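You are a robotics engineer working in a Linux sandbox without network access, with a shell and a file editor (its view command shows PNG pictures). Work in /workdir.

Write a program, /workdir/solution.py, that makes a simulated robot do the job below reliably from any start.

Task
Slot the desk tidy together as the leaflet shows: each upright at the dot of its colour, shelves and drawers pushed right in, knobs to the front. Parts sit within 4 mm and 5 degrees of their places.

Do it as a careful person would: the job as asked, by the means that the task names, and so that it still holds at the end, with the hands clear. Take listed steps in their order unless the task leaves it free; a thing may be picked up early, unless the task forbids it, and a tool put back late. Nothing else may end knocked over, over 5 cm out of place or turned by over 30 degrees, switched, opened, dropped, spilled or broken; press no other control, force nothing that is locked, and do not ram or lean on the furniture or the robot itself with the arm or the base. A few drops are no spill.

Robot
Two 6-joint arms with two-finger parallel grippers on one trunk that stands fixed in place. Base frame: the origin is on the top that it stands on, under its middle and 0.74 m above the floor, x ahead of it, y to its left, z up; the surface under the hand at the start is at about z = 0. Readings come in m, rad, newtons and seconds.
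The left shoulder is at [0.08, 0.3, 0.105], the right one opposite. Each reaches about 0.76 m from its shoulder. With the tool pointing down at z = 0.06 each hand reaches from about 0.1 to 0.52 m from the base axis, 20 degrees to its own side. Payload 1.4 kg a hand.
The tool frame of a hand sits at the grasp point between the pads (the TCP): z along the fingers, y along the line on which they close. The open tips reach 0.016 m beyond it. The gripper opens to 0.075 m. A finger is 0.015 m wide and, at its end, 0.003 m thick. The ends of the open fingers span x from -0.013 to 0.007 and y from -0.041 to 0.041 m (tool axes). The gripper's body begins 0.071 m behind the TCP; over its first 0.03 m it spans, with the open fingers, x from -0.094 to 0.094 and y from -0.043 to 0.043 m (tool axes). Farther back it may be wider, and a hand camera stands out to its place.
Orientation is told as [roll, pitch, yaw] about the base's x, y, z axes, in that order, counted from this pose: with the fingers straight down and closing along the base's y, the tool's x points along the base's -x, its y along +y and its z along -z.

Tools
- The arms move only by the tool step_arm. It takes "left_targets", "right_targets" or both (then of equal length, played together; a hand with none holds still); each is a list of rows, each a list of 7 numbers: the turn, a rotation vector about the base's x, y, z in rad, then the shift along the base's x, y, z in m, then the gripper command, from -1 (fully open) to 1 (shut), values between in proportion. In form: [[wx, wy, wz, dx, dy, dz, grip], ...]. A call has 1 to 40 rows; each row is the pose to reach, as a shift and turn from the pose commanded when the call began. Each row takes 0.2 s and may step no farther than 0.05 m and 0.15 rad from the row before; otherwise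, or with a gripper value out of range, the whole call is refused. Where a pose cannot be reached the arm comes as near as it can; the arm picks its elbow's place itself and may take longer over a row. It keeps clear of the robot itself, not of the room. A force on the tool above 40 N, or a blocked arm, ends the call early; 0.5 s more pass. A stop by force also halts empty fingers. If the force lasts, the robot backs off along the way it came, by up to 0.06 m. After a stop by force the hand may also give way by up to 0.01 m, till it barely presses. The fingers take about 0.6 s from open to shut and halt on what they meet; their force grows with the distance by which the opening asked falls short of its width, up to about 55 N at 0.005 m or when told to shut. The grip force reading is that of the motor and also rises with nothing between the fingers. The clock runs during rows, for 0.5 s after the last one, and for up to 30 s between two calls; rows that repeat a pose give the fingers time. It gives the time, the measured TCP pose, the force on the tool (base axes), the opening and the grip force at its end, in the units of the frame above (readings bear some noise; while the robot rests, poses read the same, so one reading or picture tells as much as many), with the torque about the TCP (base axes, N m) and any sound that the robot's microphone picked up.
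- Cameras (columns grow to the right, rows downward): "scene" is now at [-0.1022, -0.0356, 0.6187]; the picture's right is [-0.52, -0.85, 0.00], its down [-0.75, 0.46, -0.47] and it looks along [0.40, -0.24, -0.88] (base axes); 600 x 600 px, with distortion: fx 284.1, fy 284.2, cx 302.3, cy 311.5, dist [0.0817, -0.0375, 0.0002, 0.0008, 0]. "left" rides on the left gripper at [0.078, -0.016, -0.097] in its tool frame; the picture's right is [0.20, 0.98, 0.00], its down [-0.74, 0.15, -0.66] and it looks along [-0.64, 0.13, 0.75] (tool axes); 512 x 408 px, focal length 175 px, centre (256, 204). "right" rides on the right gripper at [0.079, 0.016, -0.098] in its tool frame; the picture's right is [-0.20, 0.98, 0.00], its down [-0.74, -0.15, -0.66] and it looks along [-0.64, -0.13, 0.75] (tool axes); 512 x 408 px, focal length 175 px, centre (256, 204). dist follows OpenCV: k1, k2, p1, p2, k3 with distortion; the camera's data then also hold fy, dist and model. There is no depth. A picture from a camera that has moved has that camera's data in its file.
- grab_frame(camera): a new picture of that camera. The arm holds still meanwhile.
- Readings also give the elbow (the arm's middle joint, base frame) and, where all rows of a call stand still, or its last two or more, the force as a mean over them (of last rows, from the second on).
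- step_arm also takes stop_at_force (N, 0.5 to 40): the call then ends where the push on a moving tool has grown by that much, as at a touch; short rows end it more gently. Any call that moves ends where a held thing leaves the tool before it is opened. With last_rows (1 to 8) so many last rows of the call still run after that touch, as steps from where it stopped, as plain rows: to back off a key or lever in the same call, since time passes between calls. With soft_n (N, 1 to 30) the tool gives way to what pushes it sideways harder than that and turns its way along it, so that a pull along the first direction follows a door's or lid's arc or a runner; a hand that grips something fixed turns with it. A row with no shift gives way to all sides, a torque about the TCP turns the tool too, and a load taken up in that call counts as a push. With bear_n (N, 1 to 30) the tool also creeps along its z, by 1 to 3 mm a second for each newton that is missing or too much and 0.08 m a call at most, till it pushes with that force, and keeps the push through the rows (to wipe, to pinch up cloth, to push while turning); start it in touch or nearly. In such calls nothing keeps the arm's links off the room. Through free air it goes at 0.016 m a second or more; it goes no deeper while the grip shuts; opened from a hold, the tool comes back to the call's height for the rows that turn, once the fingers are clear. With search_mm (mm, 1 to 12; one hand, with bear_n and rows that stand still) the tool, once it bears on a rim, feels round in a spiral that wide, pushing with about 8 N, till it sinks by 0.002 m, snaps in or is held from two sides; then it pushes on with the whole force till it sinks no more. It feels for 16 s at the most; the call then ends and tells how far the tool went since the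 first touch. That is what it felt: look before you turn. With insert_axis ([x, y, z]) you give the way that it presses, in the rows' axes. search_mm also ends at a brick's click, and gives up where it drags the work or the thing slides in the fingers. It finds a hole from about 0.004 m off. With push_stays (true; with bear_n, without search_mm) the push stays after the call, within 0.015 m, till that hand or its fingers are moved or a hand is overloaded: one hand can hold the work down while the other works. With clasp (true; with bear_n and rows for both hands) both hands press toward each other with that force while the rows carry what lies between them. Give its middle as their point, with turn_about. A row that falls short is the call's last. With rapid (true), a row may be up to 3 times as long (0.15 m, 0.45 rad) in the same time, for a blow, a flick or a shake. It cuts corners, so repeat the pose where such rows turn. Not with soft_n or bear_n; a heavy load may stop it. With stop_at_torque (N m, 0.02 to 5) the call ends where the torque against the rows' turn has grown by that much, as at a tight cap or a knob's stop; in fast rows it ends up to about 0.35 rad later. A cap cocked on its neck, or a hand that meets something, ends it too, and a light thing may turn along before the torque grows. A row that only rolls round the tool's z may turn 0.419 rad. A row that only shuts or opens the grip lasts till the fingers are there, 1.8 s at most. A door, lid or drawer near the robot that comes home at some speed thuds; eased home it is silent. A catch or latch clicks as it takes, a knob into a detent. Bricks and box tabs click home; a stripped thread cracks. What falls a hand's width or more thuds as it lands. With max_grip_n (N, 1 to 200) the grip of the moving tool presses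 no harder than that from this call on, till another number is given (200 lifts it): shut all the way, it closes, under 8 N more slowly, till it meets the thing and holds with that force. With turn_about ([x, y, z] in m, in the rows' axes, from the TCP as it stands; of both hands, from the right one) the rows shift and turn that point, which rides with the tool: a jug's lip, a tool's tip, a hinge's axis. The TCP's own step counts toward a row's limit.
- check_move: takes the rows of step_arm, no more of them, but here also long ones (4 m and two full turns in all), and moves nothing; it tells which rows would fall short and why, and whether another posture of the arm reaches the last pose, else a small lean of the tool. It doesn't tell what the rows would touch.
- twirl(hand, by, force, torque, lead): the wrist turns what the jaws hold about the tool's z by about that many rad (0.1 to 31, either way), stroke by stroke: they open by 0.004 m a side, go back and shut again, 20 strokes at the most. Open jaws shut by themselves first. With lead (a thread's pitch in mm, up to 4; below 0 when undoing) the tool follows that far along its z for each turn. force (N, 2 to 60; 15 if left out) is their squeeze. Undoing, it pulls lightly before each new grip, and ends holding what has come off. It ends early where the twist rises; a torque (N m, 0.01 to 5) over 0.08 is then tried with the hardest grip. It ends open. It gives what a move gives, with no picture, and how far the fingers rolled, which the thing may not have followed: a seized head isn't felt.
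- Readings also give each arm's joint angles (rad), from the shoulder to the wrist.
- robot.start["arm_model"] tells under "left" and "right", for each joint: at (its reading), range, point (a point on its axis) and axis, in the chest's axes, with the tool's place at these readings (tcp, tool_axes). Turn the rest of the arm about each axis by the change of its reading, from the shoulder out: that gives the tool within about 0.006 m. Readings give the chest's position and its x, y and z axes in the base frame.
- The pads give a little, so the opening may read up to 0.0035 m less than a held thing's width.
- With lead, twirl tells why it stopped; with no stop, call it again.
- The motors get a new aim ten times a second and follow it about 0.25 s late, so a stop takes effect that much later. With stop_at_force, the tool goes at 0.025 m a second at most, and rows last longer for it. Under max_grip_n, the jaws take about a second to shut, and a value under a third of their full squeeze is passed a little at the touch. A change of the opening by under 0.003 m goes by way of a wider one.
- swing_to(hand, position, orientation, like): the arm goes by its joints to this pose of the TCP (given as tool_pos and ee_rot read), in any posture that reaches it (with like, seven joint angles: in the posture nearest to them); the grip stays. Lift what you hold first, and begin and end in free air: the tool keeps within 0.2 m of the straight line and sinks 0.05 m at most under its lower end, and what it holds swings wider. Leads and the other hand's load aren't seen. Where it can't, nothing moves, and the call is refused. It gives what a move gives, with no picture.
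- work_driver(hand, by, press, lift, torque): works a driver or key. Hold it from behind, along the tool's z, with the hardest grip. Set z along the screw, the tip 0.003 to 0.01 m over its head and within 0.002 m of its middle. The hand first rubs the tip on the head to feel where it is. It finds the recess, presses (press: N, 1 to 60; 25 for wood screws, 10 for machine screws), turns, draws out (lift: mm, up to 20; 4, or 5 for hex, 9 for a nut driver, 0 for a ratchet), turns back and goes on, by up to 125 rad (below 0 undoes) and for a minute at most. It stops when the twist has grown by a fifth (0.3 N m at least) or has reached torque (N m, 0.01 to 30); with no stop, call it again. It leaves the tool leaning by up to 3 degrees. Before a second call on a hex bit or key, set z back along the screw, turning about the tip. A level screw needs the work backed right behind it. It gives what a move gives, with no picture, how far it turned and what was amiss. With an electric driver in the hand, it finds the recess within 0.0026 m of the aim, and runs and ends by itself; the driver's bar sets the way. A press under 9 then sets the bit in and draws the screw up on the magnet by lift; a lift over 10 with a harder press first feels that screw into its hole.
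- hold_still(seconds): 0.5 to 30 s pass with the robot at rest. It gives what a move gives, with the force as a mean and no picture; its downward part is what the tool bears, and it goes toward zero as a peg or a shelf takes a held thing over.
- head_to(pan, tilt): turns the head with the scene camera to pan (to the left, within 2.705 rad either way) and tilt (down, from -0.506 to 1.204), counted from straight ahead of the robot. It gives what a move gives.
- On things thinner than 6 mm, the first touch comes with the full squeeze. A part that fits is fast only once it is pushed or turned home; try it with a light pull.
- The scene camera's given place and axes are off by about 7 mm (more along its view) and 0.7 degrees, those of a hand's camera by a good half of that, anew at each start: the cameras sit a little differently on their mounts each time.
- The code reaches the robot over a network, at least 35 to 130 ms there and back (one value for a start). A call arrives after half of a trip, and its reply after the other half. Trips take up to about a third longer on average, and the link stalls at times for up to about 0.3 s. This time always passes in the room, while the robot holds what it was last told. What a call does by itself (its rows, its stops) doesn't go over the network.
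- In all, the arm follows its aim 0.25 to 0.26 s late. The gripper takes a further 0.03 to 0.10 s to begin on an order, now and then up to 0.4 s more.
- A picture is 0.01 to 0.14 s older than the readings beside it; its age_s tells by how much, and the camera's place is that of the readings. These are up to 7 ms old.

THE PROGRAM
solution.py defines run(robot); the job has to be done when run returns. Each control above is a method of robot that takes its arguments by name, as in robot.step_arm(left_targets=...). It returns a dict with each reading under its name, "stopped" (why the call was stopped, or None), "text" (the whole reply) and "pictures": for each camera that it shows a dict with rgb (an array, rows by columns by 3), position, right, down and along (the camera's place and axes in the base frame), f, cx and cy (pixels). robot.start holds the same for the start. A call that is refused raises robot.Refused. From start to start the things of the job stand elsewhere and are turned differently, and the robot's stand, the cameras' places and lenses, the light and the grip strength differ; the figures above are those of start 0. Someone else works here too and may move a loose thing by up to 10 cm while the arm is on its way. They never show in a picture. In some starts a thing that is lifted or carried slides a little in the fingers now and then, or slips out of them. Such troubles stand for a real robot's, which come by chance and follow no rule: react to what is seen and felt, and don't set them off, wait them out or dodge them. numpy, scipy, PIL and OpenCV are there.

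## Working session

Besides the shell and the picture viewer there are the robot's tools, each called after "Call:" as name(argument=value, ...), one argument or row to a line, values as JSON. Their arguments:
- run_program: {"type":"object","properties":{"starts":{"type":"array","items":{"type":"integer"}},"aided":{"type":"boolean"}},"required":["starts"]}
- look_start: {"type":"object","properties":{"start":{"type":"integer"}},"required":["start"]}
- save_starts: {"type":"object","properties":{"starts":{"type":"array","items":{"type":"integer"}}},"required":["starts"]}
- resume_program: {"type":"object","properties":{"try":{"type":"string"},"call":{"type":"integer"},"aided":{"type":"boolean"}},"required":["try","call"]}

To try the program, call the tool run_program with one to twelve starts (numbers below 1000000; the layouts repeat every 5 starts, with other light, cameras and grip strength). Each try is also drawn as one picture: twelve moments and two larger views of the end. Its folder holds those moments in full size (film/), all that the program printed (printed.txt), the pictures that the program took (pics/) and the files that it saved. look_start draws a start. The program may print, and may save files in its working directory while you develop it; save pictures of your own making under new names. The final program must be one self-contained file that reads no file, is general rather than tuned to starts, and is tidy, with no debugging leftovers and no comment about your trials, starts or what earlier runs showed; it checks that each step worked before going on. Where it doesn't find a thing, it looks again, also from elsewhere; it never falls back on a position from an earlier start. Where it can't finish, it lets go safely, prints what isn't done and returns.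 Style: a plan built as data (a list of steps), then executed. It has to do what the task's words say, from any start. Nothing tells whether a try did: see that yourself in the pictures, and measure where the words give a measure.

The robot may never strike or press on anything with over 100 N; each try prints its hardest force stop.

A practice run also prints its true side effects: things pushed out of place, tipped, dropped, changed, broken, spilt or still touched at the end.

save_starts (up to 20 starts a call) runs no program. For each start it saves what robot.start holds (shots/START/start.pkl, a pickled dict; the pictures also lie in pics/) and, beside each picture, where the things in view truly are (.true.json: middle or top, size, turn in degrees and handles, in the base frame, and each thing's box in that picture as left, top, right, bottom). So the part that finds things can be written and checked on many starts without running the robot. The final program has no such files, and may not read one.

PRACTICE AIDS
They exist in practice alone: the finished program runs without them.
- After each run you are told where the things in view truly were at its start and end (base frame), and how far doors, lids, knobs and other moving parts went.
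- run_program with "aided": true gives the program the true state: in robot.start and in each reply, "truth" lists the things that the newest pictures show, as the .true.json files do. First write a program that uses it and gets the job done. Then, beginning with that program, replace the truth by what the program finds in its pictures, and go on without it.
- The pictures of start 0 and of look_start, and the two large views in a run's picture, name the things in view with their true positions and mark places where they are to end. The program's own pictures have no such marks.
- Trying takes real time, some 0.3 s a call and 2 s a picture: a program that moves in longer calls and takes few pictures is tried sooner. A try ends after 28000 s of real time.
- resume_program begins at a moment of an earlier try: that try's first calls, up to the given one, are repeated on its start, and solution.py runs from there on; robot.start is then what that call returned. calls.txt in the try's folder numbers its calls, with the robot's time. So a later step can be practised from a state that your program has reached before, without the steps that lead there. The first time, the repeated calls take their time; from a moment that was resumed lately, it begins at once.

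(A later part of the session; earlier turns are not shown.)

```bash
cd /workdir; cat src/k_choose.py src/l_handle.py
```

```text
# ---------------------------------------------------------------- choosing hands, grips and places

AMPLE, ENOUGH, SCANT = 0.02, 0.0, -0.04
FARTHEST = 0.45


@dataclass(eq=False)
class Hold:
    """A hand and its grip on a part, and how deep the part can be held in its slot.

    Once the part is taken, origin is the carrier and seat that it came from. first_seat is its pose in the hand
    as it was taken, and last_seat that after it last slid.
    """

    arm: Arm
    part: Thing
    kind: Kind
    grip: Grip
    depth: float = 0
    origin: tuple = None
    first_seat: np.ndarray = None
    last_seat: np.ndarray = None

    @property
    def is_firm(self):
        return abs(self.arm.opening / MM - self.grip.thickness + 0.7) < min(2.5, self.grip.thickness / 2)

    @property
    def tool(self):
        """The tool's pose for taking the part from where it stands."""
        return self.part.pose @ self.grip.pose


def built_before(bench, step):
    """What stands in the base when a step comes up, in the base's frame."""
    earlier = [(bench.things[done.parts[0]].shape.hull, done.home) for done in FITTINGS[:FITTINGS.index(step)]]
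    return [(bench.base.shape.hull, np.eye(4)), *earlier]


@cache
def held_depths(bench, step):
    """For each grip: how far the part can go in before the fingers, opened a little, would meet the tidy."""
    kind, depths = step.kind, np.r_[0:step.kind.depth:2, step.kind.depth]
    found = []
    for grip in kind.grips:
        skin = apply(grip.pose, gripper_skin(grip.thickness + 8))
        gaps = gaps_to(built_before(bench, step), np.array([apply(step.seat(depth), skin) for depth in depths])).min(0)
        found.append(np.r_[-1, depths][np.argmin(np.r_[gaps, 0] > 2.5 * MM)])
    return found


def standing_poses(pose, kind):
    """The part's poses that the hand has to reach exactly to take it up or put it down."""
    return np.stack([pose, at(z=kind.lift / 2) @ pose], axis=-3)


def fitting_poses(step, depth):
    """The part's seats that the hand has to reach, for each corner that may lead: tilted before the mouth, and in."""
    return np.array([[step.seat(-step.kind.run_up, corner), step.seat(0), step.seat(depth)] for corner in step.kind.corners[:2]])


def rooms_at(bench, grips, poses):
    """The least room that each hand has with each grip over the last axis of some poses of a part."""
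    return np.array([[hand_room(arm, poses @ grip.pose).min(-1) for grip in grips] for arm in bench.arms])


def is_clear(bench, hold, poses, margin, but=()):
    """Whether the open hand stays off everything else at some poses of the part."""
    sweep = Sweep(hold.arm, bench.obstacles([hold.part, *but]), hold.grip.opening * MM)
    return sweep.gaps(hold.arm.link.joints(poses @ hold.grip.pose)).min() > margin


def takings(bench, part, kind, grips, but=()):
    """The room that each hand has with each grip to take a part from where it stands; -1 where it cannot."""
    poses = standing_poses(part.pose, kind)
    rooms = rooms_at(bench, grips, poses)
    for (a, g), room in np.ndenumerate(rooms):
        if room <= SCANT or not is_clear(bench, Hold(bench.arms[a], part, kind, grips[g]), poses, MM, but):
            rooms[a, g] = -1
    return rooms


def fittings(bench, step, bases):
    """The room that each hand has with each grip to fit a part, for some poses of the base."""
    return np.hstack([rooms_at(bench, [grip], bases[:, None, None] @ fitting_poses(step, depth)).max(-1)
                      - (depth < step.kind.least_hold) for grip, depth in zip(step.kind.grips, held_depths(bench, step))])


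def merit(grips, taking, putting):
    """How good each hand and grip is (first two axes): its least room, counted less for later grips."""
    rank = np.arange(len(grips))[:, None] / len(grips)
    room = np.minimum(np.minimum(taking[..., None], putting) + 0.02, [[grip.worth] for grip in grips])
    return np.minimum(room, room * (1 - 0.3 * rank))


def best_hold(bench, step, parts, least, anywhere=False):
    """The best way to take one of some parts from where it stands (or from anywhere) into its place."""
    kind, options = step.kind, []
    fitting = fittings(bench, step, bench.base.pose[None])
    for part in parts:
        taking = np.ones(fitting.shape[:2]) if anywhere else takings(bench, part, kind, kind.grips)
        options += [(score, Hold(bench.arms[a], part, kind, kind.grips[g], held_depths(bench, step)[g]))
                    for (a, g, _), score in np.ndenumerate(merit(kind.grips, taking, fitting)) if score > least]
    for score, hold in sorted(options, key=lambda option: -option[0]):
        poses = bench.base.pose @ fitting_poses(step, hold.depth)[:, :2]
        if is_clear(bench, hold, poses[hand_room(hold.arm, poses @ hold.grip.pose).min(1).argmax()], 4 * MM):
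            debug("hold", step.title, hold.part.name, hold.arm.hand, [g is hold.grip for g in kind.grips].index(True), hold.depth, round(score, 2))
            return hold
    return None


def table_poses(bench, shape, xs, headings):
    """Poses for a shape on what surely is table: between the arms' stands, or between things that stand on it."""
    ys = np.concatenate([(-0.38, 0.38), *(apply(thing.pose, thing.shape.hull.corners)[:, 1] for thing in bench.standing())])
    rows = grid(xs, np.arange(ys.min(), ys.max(), xs[1] - xs[0]), headings * DEG)
    poses = np.tile(np.eye(4), (len(rows), 1, 1))
    poses[:, :3, :3], poses[:, :2, 3] = about(2, rows[:, 2]), rows[:, :2]
    reach = poses[:, 1, :3] @ shape.hull.corners.T + poses[:, 1, 3:]
    return poses[(reach.min(1) > ys.min()) & (reach.max(1) < ys.max())]


def gaps_round(bench, poses, points, but):
    """How far some points of a thing would stay from all else and from the table's back, for each of some poses."""
    placed = points @ poses[:, :3, :3].transpose(0, 2, 1) + poses[:, None, :3, 3]
    return np.minimum(gaps_to(bench.obstacles(but), placed).min(0), FARTHEST + 0.01 - placed[..., 0].max(1))


WORKING_AREA = Hull(np.r_[grid((-111, 111), (-58, 58), (0, 20)), grid((-105, 105), [-150], (25, 60))] * MM)


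def table_places(bench, part):
    """Free poses on the table for a part, clear of the room that is needed round the base."""
    poses = table_poses(bench, part.shape, np.arange(0.15, 0.42, 0.02), np.arange(-135, -44, 22.5))
    poses = poses[gaps_round(bench, poses, part.shape.hull.dots(0.02), [part]) > 0.025]
    poses = poses[WORKING_AREA.distance(apply(inverse(bench.base.pose), poses[:, :3, 3])) > 0.07]
    return poses @ shift(z=-part.shape.bounds[0, 2])


def stopovers(bench, part, kind):
    """Free places, as (carrier, seat), where a part can be put down and taken up anew."""
    if kind is SHELF:
        places = [(bench.things["shelf rest"], at(x, 0, 14)) for x in (-88, 0, 88)]
        places += [(bench.things[name], at(x, y, 20)) for name, y in (("long holder", -33), ("short holder", -28))
                   for x in (-45, 0, 45)]
        return [(carrier, seat) for carrier, seat in places
                if gaps_round(bench, (carrier.pose @ seat)[None], part.shape.hull.dots(0.01), [part, carrier])[0] > 0.015]
    return [(None, pose) for pose in table_places(bench, part)] if kind is DRAWER else []


def best_stopover(bench, step, parts, least):
    """A hold, a carrier and a seat by way of which one of some parts can get to its place."""
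    kind, options = step.kind, []
    fitting = fittings(bench, step, bench.base.pose[None])
    for part in parts:
        places = stopovers(bench, part, kind)
        if not places:
            continue
        grips = [*kind.grips, *kind.spare_grips]
        poses = np.array([seat if carrier is None else carrier.pose @ seat for carrier, seat in places])
        there = rooms_at(bench, grips, standing_poses(poses, kind))
        onward = np.minimum(there[:, :len(kind.grips)] - 0.02, fitting + 0.02).max((0, 1))
        score = merit(grips, takings(bench, part, kind, grips), np.minimum(there, onward) - 0.02)
        score = np.minimum(score, score * (1 - 0.5 * norm(poses[:, :3, 3] - part.pose[:3, 3])))
        options += [(score[a, g, p], Hold(bench.arms[a], part, kind, grips[g]), places[p], poses[p])
                    for a, g, p in np.argwhere(score > least)]
    for score, hold, place, pose in sorted(options, key=lambda option: -option[0])[:60]:
        with supposing(bench):
            hold.part.put(*place)
            if is_clear(bench, hold, standing_poses(pose, kind), MM, place[:1]) and best_hold(bench, step, [hold.part], least):
                debug("stopover", hold.part.name, hold.arm.hand, round(score, 2), tw(pose))
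                return hold, place
    return None


def best_move(bench, step, least):
    """The next move for a step: a hold, and the place of a stopover or None if the part can go straight in."""
    parts = bench.loose(step.parts)
    hold = best_hold(bench, step, parts, least)
    return (hold, None) if hold else best_stopover(bench, step, parts, least)


@contextmanager
def supposing(bench):
    """Lets things be moved in thought only."""
    before = [(thing, dict(vars(thing))) for thing in bench.things.values()]
    try:
        yield
    finally:
        for thing, state in before:
            vars(thing).update(state)


def fingertip_pushes(bench, step, part, depth, least):
    """Hands and tool poses (in the part's frame) with which the shut fingertips can push it from a depth to home."""
    kind, way, options = step.kind, step.kind.end[:3, 2], []
    seats = np.array([step.seat(depth - 12), step.seat((depth + kind.depth) / 2), step.seat(kind.depth + 1)])
    for facing, lean, roll in product(range(0, 360, 30), range(0, 61, 10), (0, 45, -45, 90, -90)):
        tool = grip_pose(kind.push_at - 5 * Z * kind.slides_level, facing, lean) @ spin(z=roll * DEG) @ at(z=-16)
        tip = apply(tool, grid((-6, 6), (-3, 3), [16]) * MM)
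        tool = shift(*way * (np.dot(kind.push_at, way) * MM - (tip @ way).max())) @ tool
        for arm in bench.arms:
            room = hand_room(arm, bench.base.pose @ seats @ tool).min()
            if room > least + 0.04:
                options.append((min(room, 0.2) + 0.15 * tool[:3, 2] @ way - 0.0004 * abs(roll), arm, tool))
    for score, arm, tool in sorted(options, key=lambda option: -option[0]):
        shank = gripper_skin(0)[gripper_skin(0)[:, 2] < 0]
        if part.shape.hull.distance(apply(tool, shank)).min() > -MM and \
                Sweep(arm, bench.obstacles([part]), 0).gaps(arm.link.joints(bench.base.pose @ seats @ tool)).min() > 2 * MM:
            debug("push", arm.hand, round(score, 2), tool[:3, 2], tool[:3, 0])
            yield arm, tool


def rehearse(bench, pose, least):
    """Whether all parts could be fitted with the base at a pose, the hands having some least room."""
    with supposing(bench):
        bench.base.put(None, pose)
        for step in FITTINGS:
            hold, stopover = best_move(bench, step, least) or (None, None)
            if stopover:
                hold = best_hold(bench, step, [hold.part], least, anywhere=True)
            if hold is None:
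                debug("rehearsal fails", step.title, tw(pose))
                return False
            hold.part.put(bench.base, step.home)
            if hold.depth < step.kind.depth and not any(fingertip_pushes(bench, step, hold.part, hold.depth, least)):
                debug("rehearsal fails to push", step.title, tw(pose))
                return False
    return True


def step_scores(bench, poses):
    """For each step and each of some poses of the base: roughly how much room the hands would have."""
    scores, gone = [], [bench.base]
    for step in FITTINGS:
        kind, fitting, parts = step.kind, fittings(bench, step, poses), bench.loose(step.parts)
        taking = np.array([takings(bench, part, kind, [*kind.grips, *kind.spare_grips], gone) for part in parts])
        score = merit(kind.grips, taking[..., :len(kind.grips)].max(0), fitting).max((0, 1))
        if kind.spare_grips:
            share = np.where(taking.max(2).min(0) > 0, 0.6, 0.35)
            score = np.maximum(score, (share[:, None] * fitting.max(1).clip(max=0.3)).max(0) - 0.02)
        scores.append(score)
        gone += parts
    return np.array(scores)


def base_poses(bench, points, margin):
    """Poses on the table at which some points of the base stay free, and how far these are from other things."""
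    poses = table_poses(bench, bench.base.shape, np.arange(0.22, 0.4, 0.015), np.arange(-172.5, 1, 7.5))
    poses = poses[gaps_round(bench, poses, points[::12], [bench.base]) > margin]
    gaps = gaps_round(bench, poses, points, [bench.base])
    return poses[gaps > margin], gaps[gaps > margin]


def carries(bench, poses):
    """For each of some poses: the best hold for carrying the base there, and how good that is."""
    putting = rooms_at(bench, BASE.grips, standing_poses(poses, BASE))
    merits = merit(BASE.grips, takings(bench, bench.base, BASE, BASE.grips), putting).reshape(-1, len(poses))
    holds = [Hold(arm, bench.base, BASE, grip) for arm in bench.arms for grip in BASE.grips]
    return [holds[index] for index in merits.argmax(0)], merits.max(0)


def best_base_pose(bench):
    """A free pose for the base at which the hands have most room for all steps."""
    poses, gaps = base_poses(bench, WORKING_AREA.dots(0.02), 0.01)
    scores = step_scores(bench, poses)
    total = scores.min(0) + 0.3 * scores.mean(0) + np.minimum(gaps, 0.03) - 0.03 * (carries(bench, poses)[1] < 0.03)
    total -= 0.15 * np.array([apart(bench.base.pose, pose) for pose in poses])
    best = []
    while len(best) < 14 and total.max(initial=-1) > -0.15:
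        best.append(total.argmax())
        distances = np.array([apart(poses[best[-1]], pose) for pose in poses])
        total -= np.where(distances < 0.03, 9, 0.03 * (distances < 0.1))
    for least, index in product((AMPLE, ENOUGH, SCANT / 2), best):
        debug("base pose", tw(poses[index]), round(gaps[index], 3), scores[:, index])
        if rehearse(bench, poses[index], least):
            return poses[index]
    raise Trouble("there is no place for the base at which the hands reach all parts")


def best_carry(bench, goal):
    """A hold on the base and the pose to carry it to: a goal, or else a free one on the way there."""
    poses = np.r_[goal[None], base_poses(bench, bench.base.shape.hull.dots(0.02), 0.02)[0]]
    holds, merits = carries(bench, poses)
    index = np.argmin([apart(pose, goal) for pose in poses] + (merits < 0.03) + 9 * (merits < 0))
    debug("carry", holds[index].arm.hand, round(merits[index], 2), tw(poses[index]))
    if merits[index] < 0:
        raise Trouble("no hand can carry the base")
    return holds[index], poses[index]

# ---------------------------------------------------------------- taking up and putting down

SEATED = ((1, 1, 0.3), (0.7, 0.7, 0.7)), ((4, 4, 1), (2, 2, 3))


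def over(hold, clearance):
    """The tool's pose straight over its grip, with the fingertips some mm above the part."""
    rise = hold.part.shape.bounds[1, 2] - hold.grip.pose[2, 3] + (16 + clearance) * MM
    return hold.arm.link.eased(shift(z=rise) @ hold.tool)


def check_grip(hold):
    if not hold.is_firm:
        debug("grip", hold.arm.opening)
        raise Trouble(f"the {hold.part.name} is not between the fingers")


def refit_held(bench, hold, view):
    """Learns from a picture whether a part has slid down or swung round in the fingers; tells if it was found."""
    arm, part, fits = hold.arm, hold.part, []
    near_finger = [0, 1, 2] if arm.hand == "left" else [3, 4, 5]
    view.blind = view.covered(apply(arm.pose, gripper_lumps(arm.opening)[near_finger + [6, 7]]), 1)
    others = [thing.body for thing in bench.known() if thing is not part]
    taken, closing = arm.pose @ hold.first_seat, arm.pose[:3, 1]
    pads = frame(np.c_[cross(closing, taken[:3, 2]), closing, taken[:3, 2]], apply(arm.pose, 8 * MM * Z))
    for start, shifts, turns, reach in ((arm.pose @ hold.last_seat, (0.7, 0.4, 0.8), (0.5, 0.5, 0.5), 4),
                                        (taken @ at(z=-3), (2, 0.4, 5), (0.5, 3, 0.5), 24),
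                                        (taken @ at(z=-5), (3, 0.5, 9), (0.7, 10, 0.7), 44)):
        fit = Fit(view, [(part.shape, start)], freedom(pads, shifts, turns), others, reach, HeldOutline)
        fits.append((fit.quality - 0.045 * len(fits), fit.motion @ start))
        debug("  held", part.name, round(fit.quality, 2), fit.count, tw(inverse(pads) @ fits[-1][1] @ inverse(taken) @ pads))
        keep("held", view, [(part.shape, start)], others, fit)
        if len(fits) > 1 and max(quality for quality, _ in fits) > 0.62:
            break
    quality, pose = max(fits, key=lambda entry: entry[0])
    if quality > 0.35:
        part.seat = inverse(arm.pose) @ pose
        if quality > fits[0][0]:
            hold.last_seat = part.seat
    return quality > 0.35


def close_in(bench, hold):
    """Brings the open fingers round a part; tells False if that has been moved or the hand cannot get there."""
    arm, part, root, expected = hold.arm, hold.part, hold.part.root, hold.part.pose
    arm.set_fingers(hold.grip.opening * MM)
    bench.reach(arm, over(hold, 35))
    if not bench.sight(arm, root):
        arm.shun(arm.link.joints(hold.tool))
        bench.inspect(root)
        return False
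    if apart(expected, part.pose) > 0.025:
        return False
    arm.glide(over(hold, 8))
    view = bench.sight(arm, root)
    if not view or apart(expected, part.pose) > 0.03:
        return False
    if part is not root and not bench.refit(view, part, *SEATED):
        raise Trouble(f"the {part.name} is not in the {root.name}")
    if arm.settle(over(hold, 6), tolerance=1.3 * MM) < 5 * MM:
        arm.glide(hold.tool, 0.005)
        if apart(arm.pose, hold.tool) < 10 * MM:
            return True
        arm.glide(over(hold, 8))
    arm.shun(arm.link.joints(hold.tool))
    return False


def pick(bench, hold):
    """Takes a part up; tells False, with nothing touched, if the hold has to be chosen anew."""
    arm, part, root = hold.arm, hold.part, hold.part.root
    try:
        if not close_in(bench, hold):
            return False
    except Trouble:
        arm.shun(arm.link.joints(hold.tool))
        raise
    arm.set_fingers(0)
    astray = pose_twist(inverse(arm.pose) @ hold.tool)
    debug("gripped", part.name, tw(twist_pose(astray)), arm.opening)
    hold.origin = part.carrier, part.seat
    hold.first_seat = hold.last_seat = twist_pose(astray * (1, 0, 1, 0, 1, 0)) @ inverse(hold.grip.pose)
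    part.put(arm, hold.first_seat)
    bench.hold = hold
    check_grip(hold)
    lifted = at(z=hold.kind.lift) @ arm.pose
    arm.glide(between(arm.pose, lifted, 0.6), 0.004)
    arm.settle(arm.link.eased(lifted, 0), tolerance=4 * MM)
    bench.doubt.widen(root, (1, 1, 0.3))
    check_grip(hold)
    if not refit_held(bench, hold, arm.look()):
        raise Trouble(f"the {part.name} does not show in the hand")
    return True


def release(bench, carrier, seat):
    """Opens the fingers round the held part, which now sits in a carrier or on the table, and lifts them clear."""
    hold, bench.hold = bench.hold, None
    arm, part = hold.arm, hold.part
    arm.relax()
    if carrier is None:
        bench.stand(part, seat, 4)
    else:
        part.put(carrier, seat)
    arm.set_fingers(min(hold.grip.thickness + 10, hold.grip.opening) * MM)
    top = apply(part.pose, part.shape.hull.corners)[:, 2].max()
    arm.glide(arm.link.eased(shift(z=max(top + 26 * MM - arm.pose[2, 3], 0)) @ arm.pose), 0.006)


def set_down(bench, carrier, seat):
    """Puts the held part down in a carrier or on the table, feeling round a little if it stays up."""
    hold = bench.hold
    arm, part = hold.arm, hold.part

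    def tool(x=0, y=0, z=0):
        return at(x, y, z) @ (seat if carrier is None else carrier.pose @ seat) @ inverse(part.seat)

    bench.reach(arm, tool(z=hold.kind.lift))
    check_grip(hold)
    view = arm.look()
    if carrier is not None:
        bench.find(arm, view, carrier)
    refit_held(bench, hold, view)
    for x, y in ((0, 0), (1, 1), (-1, -1), (1, -1), (-1, 1)):
        arm.settle(arm.link.eased(tool(x, y, hold.kind.lift - 5)), tolerance=2 * MM)
        arm.glide(tool(x, y, -4), 0.003)
        if (arm.pose - tool())[2, 3] < 9 * MM:
            break
    release(bench, carrier, seat)
    bench.sight(arm, part.root)


def place_base(bench, step):
    """Carries the base to where the hands have room for all steps."""
    for _ in range(4):
        goal = best_base_pose(bench)
        hold, pose = best_carry(bench, goal)
        if pick(bench, hold):
            set_down(bench, None, pose)
            if apart(pose, goal) < 0.02 and rehearse(bench, bench.base.pose, SCANT / 2):
                return
    raise Trouble("the base cannot be brought within reach")


def fetch(bench, step):
    """Takes up a part for a step, by way of another place if no hand can take it straight to the tidy."""
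    for _ in range(8):
        hold, stopover = best_move(bench, step, ENOUGH) or best_move(bench, step, SCANT) or (None, None)
        if hold is None:
            raise Trouble(f"no hand can bring the {step.parts[0]} to its place")
        if pick(bench, hold):
            if stopover is None:
                return
            set_down(bench, *stopover)
    raise Trouble(f"the {step.parts[0]} cannot be taken up")
```

```bash
cd /workdir; cat src/m_tuck.py src/n_run.py
```

```text
# ---------------------------------------------------------------- fitting a part

class Tuck:
    """Works the held part into its slot, tilted so that one corner goes in first and finds the walls.

    The state tells where that corner is from its place at the mouth (u across, v along, w inward; mm), how the
    part is turned about it (degrees), and how it pushes (N). u and v count toward the walls at that corner.
    """

    def __init__(self, bench, step, corner, offset):
        self.bench, self.hold, self.step, self.kind = bench, bench.hold, step, step.kind
        self.signs = np.array([*corner, 1])
        self.turn_signs = np.array([corner[1], -corner[0], -corner[0] * corner[1]]) * DEG
        self.corner = at(*np.multiply(self.kind.half, corner))
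        self.state = dict(u=-self.kind.inset[0], v=offset * corner[1] - self.kind.inset[1], w=-self.kind.run_up,
                          skew=self.kind.tilt[1], tilt=self.kind.tilt[0], yaw=0, push_u=0, push_v=0, push_w=0)

    @property
    def mouth(self):
        return self.bench.base.pose @ self.step.mouth @ self.corner

    @property
    def measured(self):
        twist = pose_twist(inverse(self.mouth) @ self.hold.part.pose @ self.kind.end @ self.corner)
        return np.r_[twist[:3] * self.signs / MM, twist[3:] / self.turn_signs]

    @property
    def depth(self):
        return self.step.depth_of(inverse(self.bench.base.pose) @ self.hold.part.pose)

    def is_astray(self, slack=0):
        """Whether the leading corner is so far aside that it cannot be in the slot."""
        u, v, w = self.measured[:3]
        return abs(u) > 4.5 + slack or (abs(v) > 6.5 + slack and w > 9)

    def tool(self, values):
        pose = twist_pose(np.r_[values[:3] * self.signs * MM, values[3:6] * self.turn_signs])
        return self.mouth @ pose @ inverse(self.hold.part.seat @ self.kind.end @ self.corner)

    def values(self, **changes):
        return np.array(list({**self.state, **changes}.values()), float)

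    def look(self, play):
        """Finds the base and the held part in a new picture; tells whether the base showed."""
        view = self.bench.sight(self.hold.arm, self.bench.base, play)
        check_grip(self.hold)
        if view:
            refit_held(self.bench, self.hold, view)
        return bool(view)

    def approach(self):
        """Brings the part near its slot, following the base if that has been moved."""
        for _ in range(3):
            expected = self.bench.base.pose
            near = self.values(v=self.state["v"] + self.kind.stand_off, w=self.state["w"] - 12)
            self.bench.reach(self.hold.arm, self.tool(near))
            if not self.look(1):
                break
            if apart(expected, self.bench.base.pose) < 0.03:
                return
        raise Trouble("the base is not under the hand")

    def hover(self):
        arm, lead = self.hold.arm, self.hold.part.seat @ self.kind.end @ self.corner
        for back in (4, 0):
            pose = arm.link.eased(self.tool(self.values(w=self.state["w"] - back)), -0.03)
            arm.settle(pose, lead[:3, 3], (1 + back / 2) * MM)
            if not self.look(1):
                raise Trouble("the base does not show under the hand")
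        arm.settle(self.tool(self.values()), lead[:3, 3])
        peek(self, "hover", 1)

    def anchor(self, axes):
        """Takes the corner's place along some axes to be where it is."""
        self.state.update({axis: value for axis, value in zip("uvw", self.measured) if axis in axes})

    def go(self, rows, at_corner=True, wiggle=(0, 0, 0, 0, 0, 0), **changes):
        """Goes to a changed state in some rows, pushing at the corner or at the middle of the end."""
        path = np.linspace(self.values(), self.values(**changes), rows + 1)
        path[:, :6] += np.sin(np.outer(np.linspace(0, 2 * np.pi, rows + 1), (1, 2, 1, 1, 2, 1))) * wiggle
        self.state.update(changes)
        point = self.hold.part.seat @ self.kind.end @ (self.corner if at_corner else np.eye(4))
        self.hold.arm.press([self.tool(values) for values in path], point[:3, 3],
                            (path[:, 6:] * self.signs) @ self.mouth[:3, :3].T)

    def lifting(self, push_u, push_v):
        """By how many newtons a sideways push at the corner takes it off the mouth, the joints being soft."""
        arm, point = self.hold.arm, (self.hold.part.seat @ self.kind.end @ self.corner)[:3, 3]
        levers = (self.mouth[:3, :3] * self.signs).T @ arm.link.levers(arm.joints, point)
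        giving = levers / STIFFNESS @ levers[2]
        return max(-giving[:2] @ (push_u, push_v) / giving[2], 0)

    def straddle(self):
        """Shakes a notched part down over what it has to straddle; tells whether it went."""
        self.go(2, w=-self.kind.straddle - 2)
        for _ in range(2):
            self.go(12, wiggle=(0, 2, 0, 0, 0, 0), w=self.state["w"] + 4)
            peek(self, "shake")
        self.go(4, w=-2)
        peek(self, "gate")
        return self.measured[2] > -5.5

    def catch(self):
        """Slides the leading corner over the mouth until it meets the slot's side; tells whether it sank in."""
        kind = self.kind
        if kind.backing:
            self.go(4, v=self.state["v"] - kind.backing)
        if kind.straddle and not self.straddle():
            return False
        self.go(2 + int(-self.state["w"] / 2), w=kind.touch[0])
        peek(self, "touch")
        self.go(2, push_w=kind.touch[1])
        for _ in range(2):
            if (short := kind.touch[0] - self.measured[2]) > 3:
                self.go(3, w=self.state["w"] + short - 1.5)
                peek(self, "lower")
        self.go(8, u=0.5, v=0 if kind.weigh else self.state["v"], push_u=1.5, push_v=kind.weigh,
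                push_w=kind.touch[1] + self.lifting(1.5, kind.weigh) * (kind.touch[1] > 0))
        peek(self, "slide")
        if self.is_astray(4.5 if kind.straddle else 2):
            return False
        self.anchor("uvw" if kind.weigh else "uw")
        self.go(6, tilt=1.5, w=self.state["w"] + 4, push_u=0.5, push_v=kind.weigh / 2, push_w=kind.force)
        peek(self, "untilt")
        for _ in range(2):
            if self.measured[2] < 6:
                self.anchor("w")
                self.go(8, wiggle=(0, not kind.tilt[1], 0, 0, 0.5, kind.wiggle), w=self.state["w"] + 4)
                peek(self, "sink")
        return self.measured[2] > 2.5

    def sweep(self):
        """Takes the far corner off the rim and lets the leading one slide to the slot's end."""
        self.anchor("uvw")
        self.go(3, w=max(self.state["w"] - 2.5, 3), skew=self.kind.tilt[1], push_u=0.3, push_w=0)
        peek(self, "lift")
        self.go(8, wiggle=(0, 0, 0, 0, 0, self.kind.wiggle / 2), v=max(self.state["v"], 0) + 1, push_v=1.0)
        peek(self, "sweep")

    def work_in(self):
        """Pushes the part on as deep as it is to be held, rocking it where it sticks."""
        kind, goal, stalls = self.kind, self.hold.depth, 0
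        while stalls < 3:
            before = self.depth
            self.anchor("uvw")
            w = min(self.state["w"] + max(3.5, 0.3 * self.state["w"]), goal + 2)
            skew = kind.tilt[1] * np.interp(w, (4.5, 8, 14), (1, 0.55, 0))
            rock = np.array((0, 0.5 * (skew == 0), 0, 0.3, 0.4, kind.wiggle)) * (0.7 + 0.5 * stalls)
            self.go(8, False, rock, w=w, skew=skew, tilt=0, push_u=0, push_v=0.8 * (skew > 0),
                    push_w=kind.force * (1 + 0.5 * stalls))
            peek(self, "work in")
            if self.depth > goal - 1 or self.is_astray(1.5):
                return
            stalls = stalls + 1 if self.depth < before + 1 else 0

    def enter(self):
        """Tells whether the part went in, and shows in its slot deep enough to be let go."""
        if not self.catch():
            return False
        for _ in range(2):
            if self.kind.tilt[1] and not self.kind.weigh and self.depth < 10:
                self.sweep()
            self.work_in()
            self.look(3)
            peek(self, "check", 0)
            if self.is_astray() or self.measured[2] < 2.5:
                break
            if self.depth > self.kind.least_hold - 3.5:
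                return True
        return False

    def back_out(self):
        arm, way = self.hold.arm, max(self.measured[2], 0) + self.kind.run_up + 4
        arm.relax()
        arm.glide(arm.link.eased(shift(*self.mouth[:3, 2] * -way * MM) @ arm.pose, -0.03), 0.003)
        self.bench.doubt.widen(self.bench.base, (2, 2, 0.7))


def tuck_in(bench, step):
    """Brings the held part to its slot and in, trying other corners as needed, and lets it go."""
    kind, hold = step.kind, bench.hold
    corners = [corner for corner in kind.corners if
               hand_room(hold.arm, bench.base.pose @ step.seat(-kind.run_up - 4, corner) @ inverse(hold.part.seat)) > -0.02]
    tucks = [Tuck(bench, step, *choice) for choice in zip(cycle(corners or kind.corners), kind.offsets)]
    tucks[0].approach()
    for tuck in tucks:
        debug("== tuck", hold.part.name, tucks.index(tuck), tuck.signs)
        try:
            tuck.hover()
            if tuck.enter():
                break
        except Trouble:
            debug("tuck trouble", sys.exc_info()[1])
            check_grip(hold)
        tuck.back_out()
    else:
        hold.arm.shun(hold.arm.link.joints(bench.base.pose @ step.seat(0) @ hold.grip.pose))
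        raise Trouble(f"the {hold.part.name} does not go in")
    bench.fitted[step] = hold.part
    release(bench, bench.base, step.seat(min(tuck.depth, kind.depth)))


def depth_in_picture(bench, view, step):
    """The share that is found of those edges of a fitted part that tell its depth, and the depth that suits best."""
    kind, part, base, found = step.kind, bench.fitted[step], bench.base.pose, [(0.0, 0.0)]
    others = [thing.body for thing in bench.known() if thing is not part]
    onward = shift(*(inverse(view.pose) @ base @ step.mouth)[:3, 2] * MM)
    for start in np.arange(kind.depth, kind.least_hold - 14, -5):
        pose = base @ step.seat(start)
        fit = Fit(view, [(part.shape, pose)], freedom(pose @ kind.end, (0.5, 0.5, 2), (0.8, 0.8, 0.4)), others, 4, ShadedOutline)
        if fit.count:
            telling = fit.outline.weight * np.minimum(np.abs(fit.outline.travel(onward)) / 0.35, 1)
            depth = step.depth_of(inverse(base) @ fit.motion @ pose)
            likelihood = np.interp(abs(depth - step.depth_of(part.seat)), (3, 5, 10, 16), (0.04, 0, 0, -0.1))
            found.append((fit.match @ telling / (telling.sum() + 2) + likelihood, depth))
    keep("depth", view, [(part.shape, base @ step.home)], others)
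    debug("seen", part.name, "believed", round(step.depth_of(part.seat) - kind.depth, 1), [(round(q, 2), round(d - kind.depth, 1)) for q, d in sorted(found)[:-5:-1]])
    return max(found)


def measure_depth(bench, step, first_view):
    """Looks from the front how deep a fitted part sits, from several places if need be."""
    kind, part = step.kind, bench.fitted[step]
    front = bench.viewpoints(apply(part.pose, np.multiply(kind.push_at, MM)), 0, heading(bench.base.pose) + np.pi / 2,
                             15 if kind.slides_level else 40)
    for arm, pose in islice(cycle(islice(front, 3)), first_view, first_view + 3):
        bench.reach(arm, pose)
        view = bench.sight(arm, bench.base)
        quality, depth = depth_in_picture(bench, view, step) if view else (0, 0)
        if quality > 0.33:
            part.seat = step.seat(min(depth, kind.depth))
            return depth
    raise Trouble(f"the {part.name} does not show in the tidy")


def push_on(bench, step, goal, force):
    """Pushes a fitted part toward a depth with shaking fingertips, never far ahead of it; gives the depth they reach."""
    kind, part, base = step.kind, bench.fitted[step], bench.base
    start = step.depth_of(part.seat)
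    arm, tool = next(fingertip_pushes(bench, step, part, start, SCANT), (None, None))
    if arm is None:
        raise Trouble(f"the fingers cannot get at the {part.name}")
    tips = inverse(kind.end) @ tool @ at(z=16)

    def reached():
        return (apply(inverse(base.pose @ step.mouth) @ arm.pose, 16 * MM * Z) - tips[:3, 3])[2] / MM

    arm.set_fingers(0)
    bench.reach(arm, base.pose @ step.seat(start - 12) @ tool)
    bench.sight(arm, base)
    arm.settle(base.pose @ step.seat(start - 5) @ tool, tolerance=1.3 * MM)
    mouth, phase, stalls = base.pose @ step.mouth, np.linspace(0, 2 * np.pi, 9), 0
    while stalls < 2 and (depth := reached()) < goal + 0.5:
        shake = (0.6 + stalls) * np.c_[np.sin(2 * phase), np.sin(phase)]
        poses = [mouth @ at(*place) @ tips @ at(z=-16) for place in np.c_[shake, np.linspace(depth, min(depth + 9, goal), 9)]]
        arm.press(poses, 16 * MM * Z, [mouth[:3, 2] * force] * 9)
        stalls = stalls + 1 if reached() < depth + 2 else 0
        peek_push(bench, arm, step, reached())
    part.seat = step.seat(np.clip(reached(), start, kind.depth))
    bench.doubt.widen(base, (2, 2, 0.7))
    bench.sight(arm, base, 3)
    depth = reached()
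    debug("pushed", part.name, round(start - kind.depth, 1), round(depth - kind.depth, 1), arm.force)
    arm.relax()
    arm.glide(arm.link.eased(base.pose @ step.seat(depth - 20) @ tool), 0.005)
    return depth


def push_home(bench, step):
    """Makes sure that a fitted part is right in, pushing harder as needed.

    Each time that the fingertips get all the way, a picture that shows the part a little short counts for less.
    """
    kind, slack = step.kind, 1.8
    for turn_number, (beyond, force) in enumerate(((-0.5, 0.3), (1, 0.6), (2, 1), (3, 1.5), (4, 2))):
        if measure_depth(bench, step, turn_number) > kind.depth - slack:
            return
        if push_on(bench, step, kind.depth + beyond, force * kind.force) > kind.depth - 1.5:
            slack += 5
    raise Trouble(f"the {bench.fitted[step].name} does not go right in")


def fit_part(bench, step):
    bench.glance()
    if step not in bench.fitted:
        if bench.hold is None:
            fetch(bench, step)
        tuck_in(bench, step)
    push_home(bench, step)
    bench.stand_back()


def check_slides(bench, step):
    """Sees that no shelf or drawer has crept out again."""
    for done in FITTINGS:
        if done.kind.slides_level:
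            push_home(bench, done)


def right_board(bench, step):
    """Presses the back board's top to the uprights: it leans once the top shelf has been pushed against it."""
    kind, top_shelf = step.kind, [done for done in FITTINGS if done.kind is SHELF][-1]
    board = bench.fitted[step] = bench.things["back board"]
    for turn_number in range(3):
        board.seat = step.seat(kind.depth - 4)
        push_on(bench, step, kind.depth + turn_number, kind.force / 2)
        board.seat = step.home
        if measure_depth(bench, top_shelf, turn_number) < SHELF.depth + 2.7:
            return bench.stand_back()
    raise Trouble("the back board stays leaning")


# ---------------------------------------------------------------- the plan

def fitting(title, parts, kind, home):
    return Step(title, fit_part, parts, kind, home)


FITTINGS = [
    fitting("stand the back board in the base", ("back board",), BOARD, at(y=BOARD_Y)),
    *[fitting(f"stand the {colour} upright at its dot", (colour + " upright",), UPRIGHT, at(x)) for colour, x in SLOT_X.items()],
    fitting("slot the panda rail over the uprights", ("panda rail",), RAIL, at(0, RAIL_Y, 120)),
    fitting("slide the lemon panel down the middle", ("lemon panel",), PANEL, at(0, PANEL_Y, 20)),
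    fitting("push in the left shelf", SHELVES, SHELF, at(-66.5, -3, SHELF_LEVELS[0] + 0.3)),
    fitting("push in the lower right shelf", SHELVES, SHELF, at(66.5, -3, SHELF_LEVELS[0] + 0.3)),
    fitting("push in the upper right shelf", SHELVES, SHELF, at(66.5, -3, SHELF_LEVELS[1] + 0.3)),
    fitting("push in the pink drawer", ("pink drawer",), DRAWER, at(-66.5, -3, 20)),
    fitting("push in the mint drawer", ("mint drawer",), DRAWER, at(66.5, -3, 20)),
    fitting("push in the purple drawer", ("purple drawer",), DRAWER, at(66.5, -3, SHELF_LEVELS[0] + 6.1)),
]

PLAN = [
    Step("find the parts", survey),
    Step("set the base down within reach", place_base),
    *FITTINGS,
    Step("check the shelves and drawers", check_slides),
    Step("press the back board upright", right_board, kind=BOARD_TOP, home=at(y=BOARD_Y)),
]


# ---------------------------------------------------------------- carrying it out

def seek(bench, part):
    """Finds a part that has left the fingers: where it came from, or else standing on the table."""
    if part.carrier is not None:
        with suppress(Trouble):
            return bench.inspect(part.root, lambda view: bench.refit(view, part, *SEATED))
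        bench.stand(part, part.pose, 60)
    bench.stand_back()
    bench.glance(TABLE)
    return bench.inspect(part)


def recover(bench, step):
    """After trouble: gets hands and things into a state from which a step can begin anew."""
    hold = bench.hold
    if hold is not None and not hold.is_firm:
        release(bench, *hold.origin)
        seek(bench, hold.part)
    elif hold is not None and hold.kind in (BASE, SHELF, DRAWER):
        set_down(bench, *hold.origin)
    if step.action is place_base:
        for root in bench.standing():
            bench.inspect(root)
    bench.stand_back()
    if step is FITTINGS[0] and bench.hold is None and not bench.fitted:
        place_base(bench, step)


def attempt(bench, step):
    for tries_left in (2, 1, 0):
        try:
            return step.action(bench, step)
        except Trouble as trouble:
            if not tries_left:
                raise
            print(f"Trying again to {step.title}: {trouble}.")
            debug("TROUBLE", trouble)
            recover(bench, step)


def let_go(bench):
    """Puts what a hand still holds back in its place or else on the table, and takes both hands clear."""
    if hold := bench.hold:
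        places = table_places(bench, hold.part)
        rooms = hand_room(hold.arm, places @ inverse(hold.part.seat))
        for place in [hold.origin] + [(None, pose) for pose in places[np.argsort(-rooms)[:30:10]]]:
            with suppress(Trouble):
                if bench.hold:
                    (set_down if hold.is_firm else release)(bench, *place)
    for arm in bench.arms:
        with suppress(Trouble):
            bench.park(arm)


def run(robot):
    bench = Bench(robot)
    for number, step in enumerate(PLAN):
        try:
            debug("STEP", number, step.title, checkpoint(bench, number))
            attempt(bench, step)
        except Trouble as trouble:
            let_go(bench)
            print(f"Stopped: {trouble}. Not done:", "; ".join(step.title for step in PLAN[number:]))
            return
    print("The desk tidy is together.")
```

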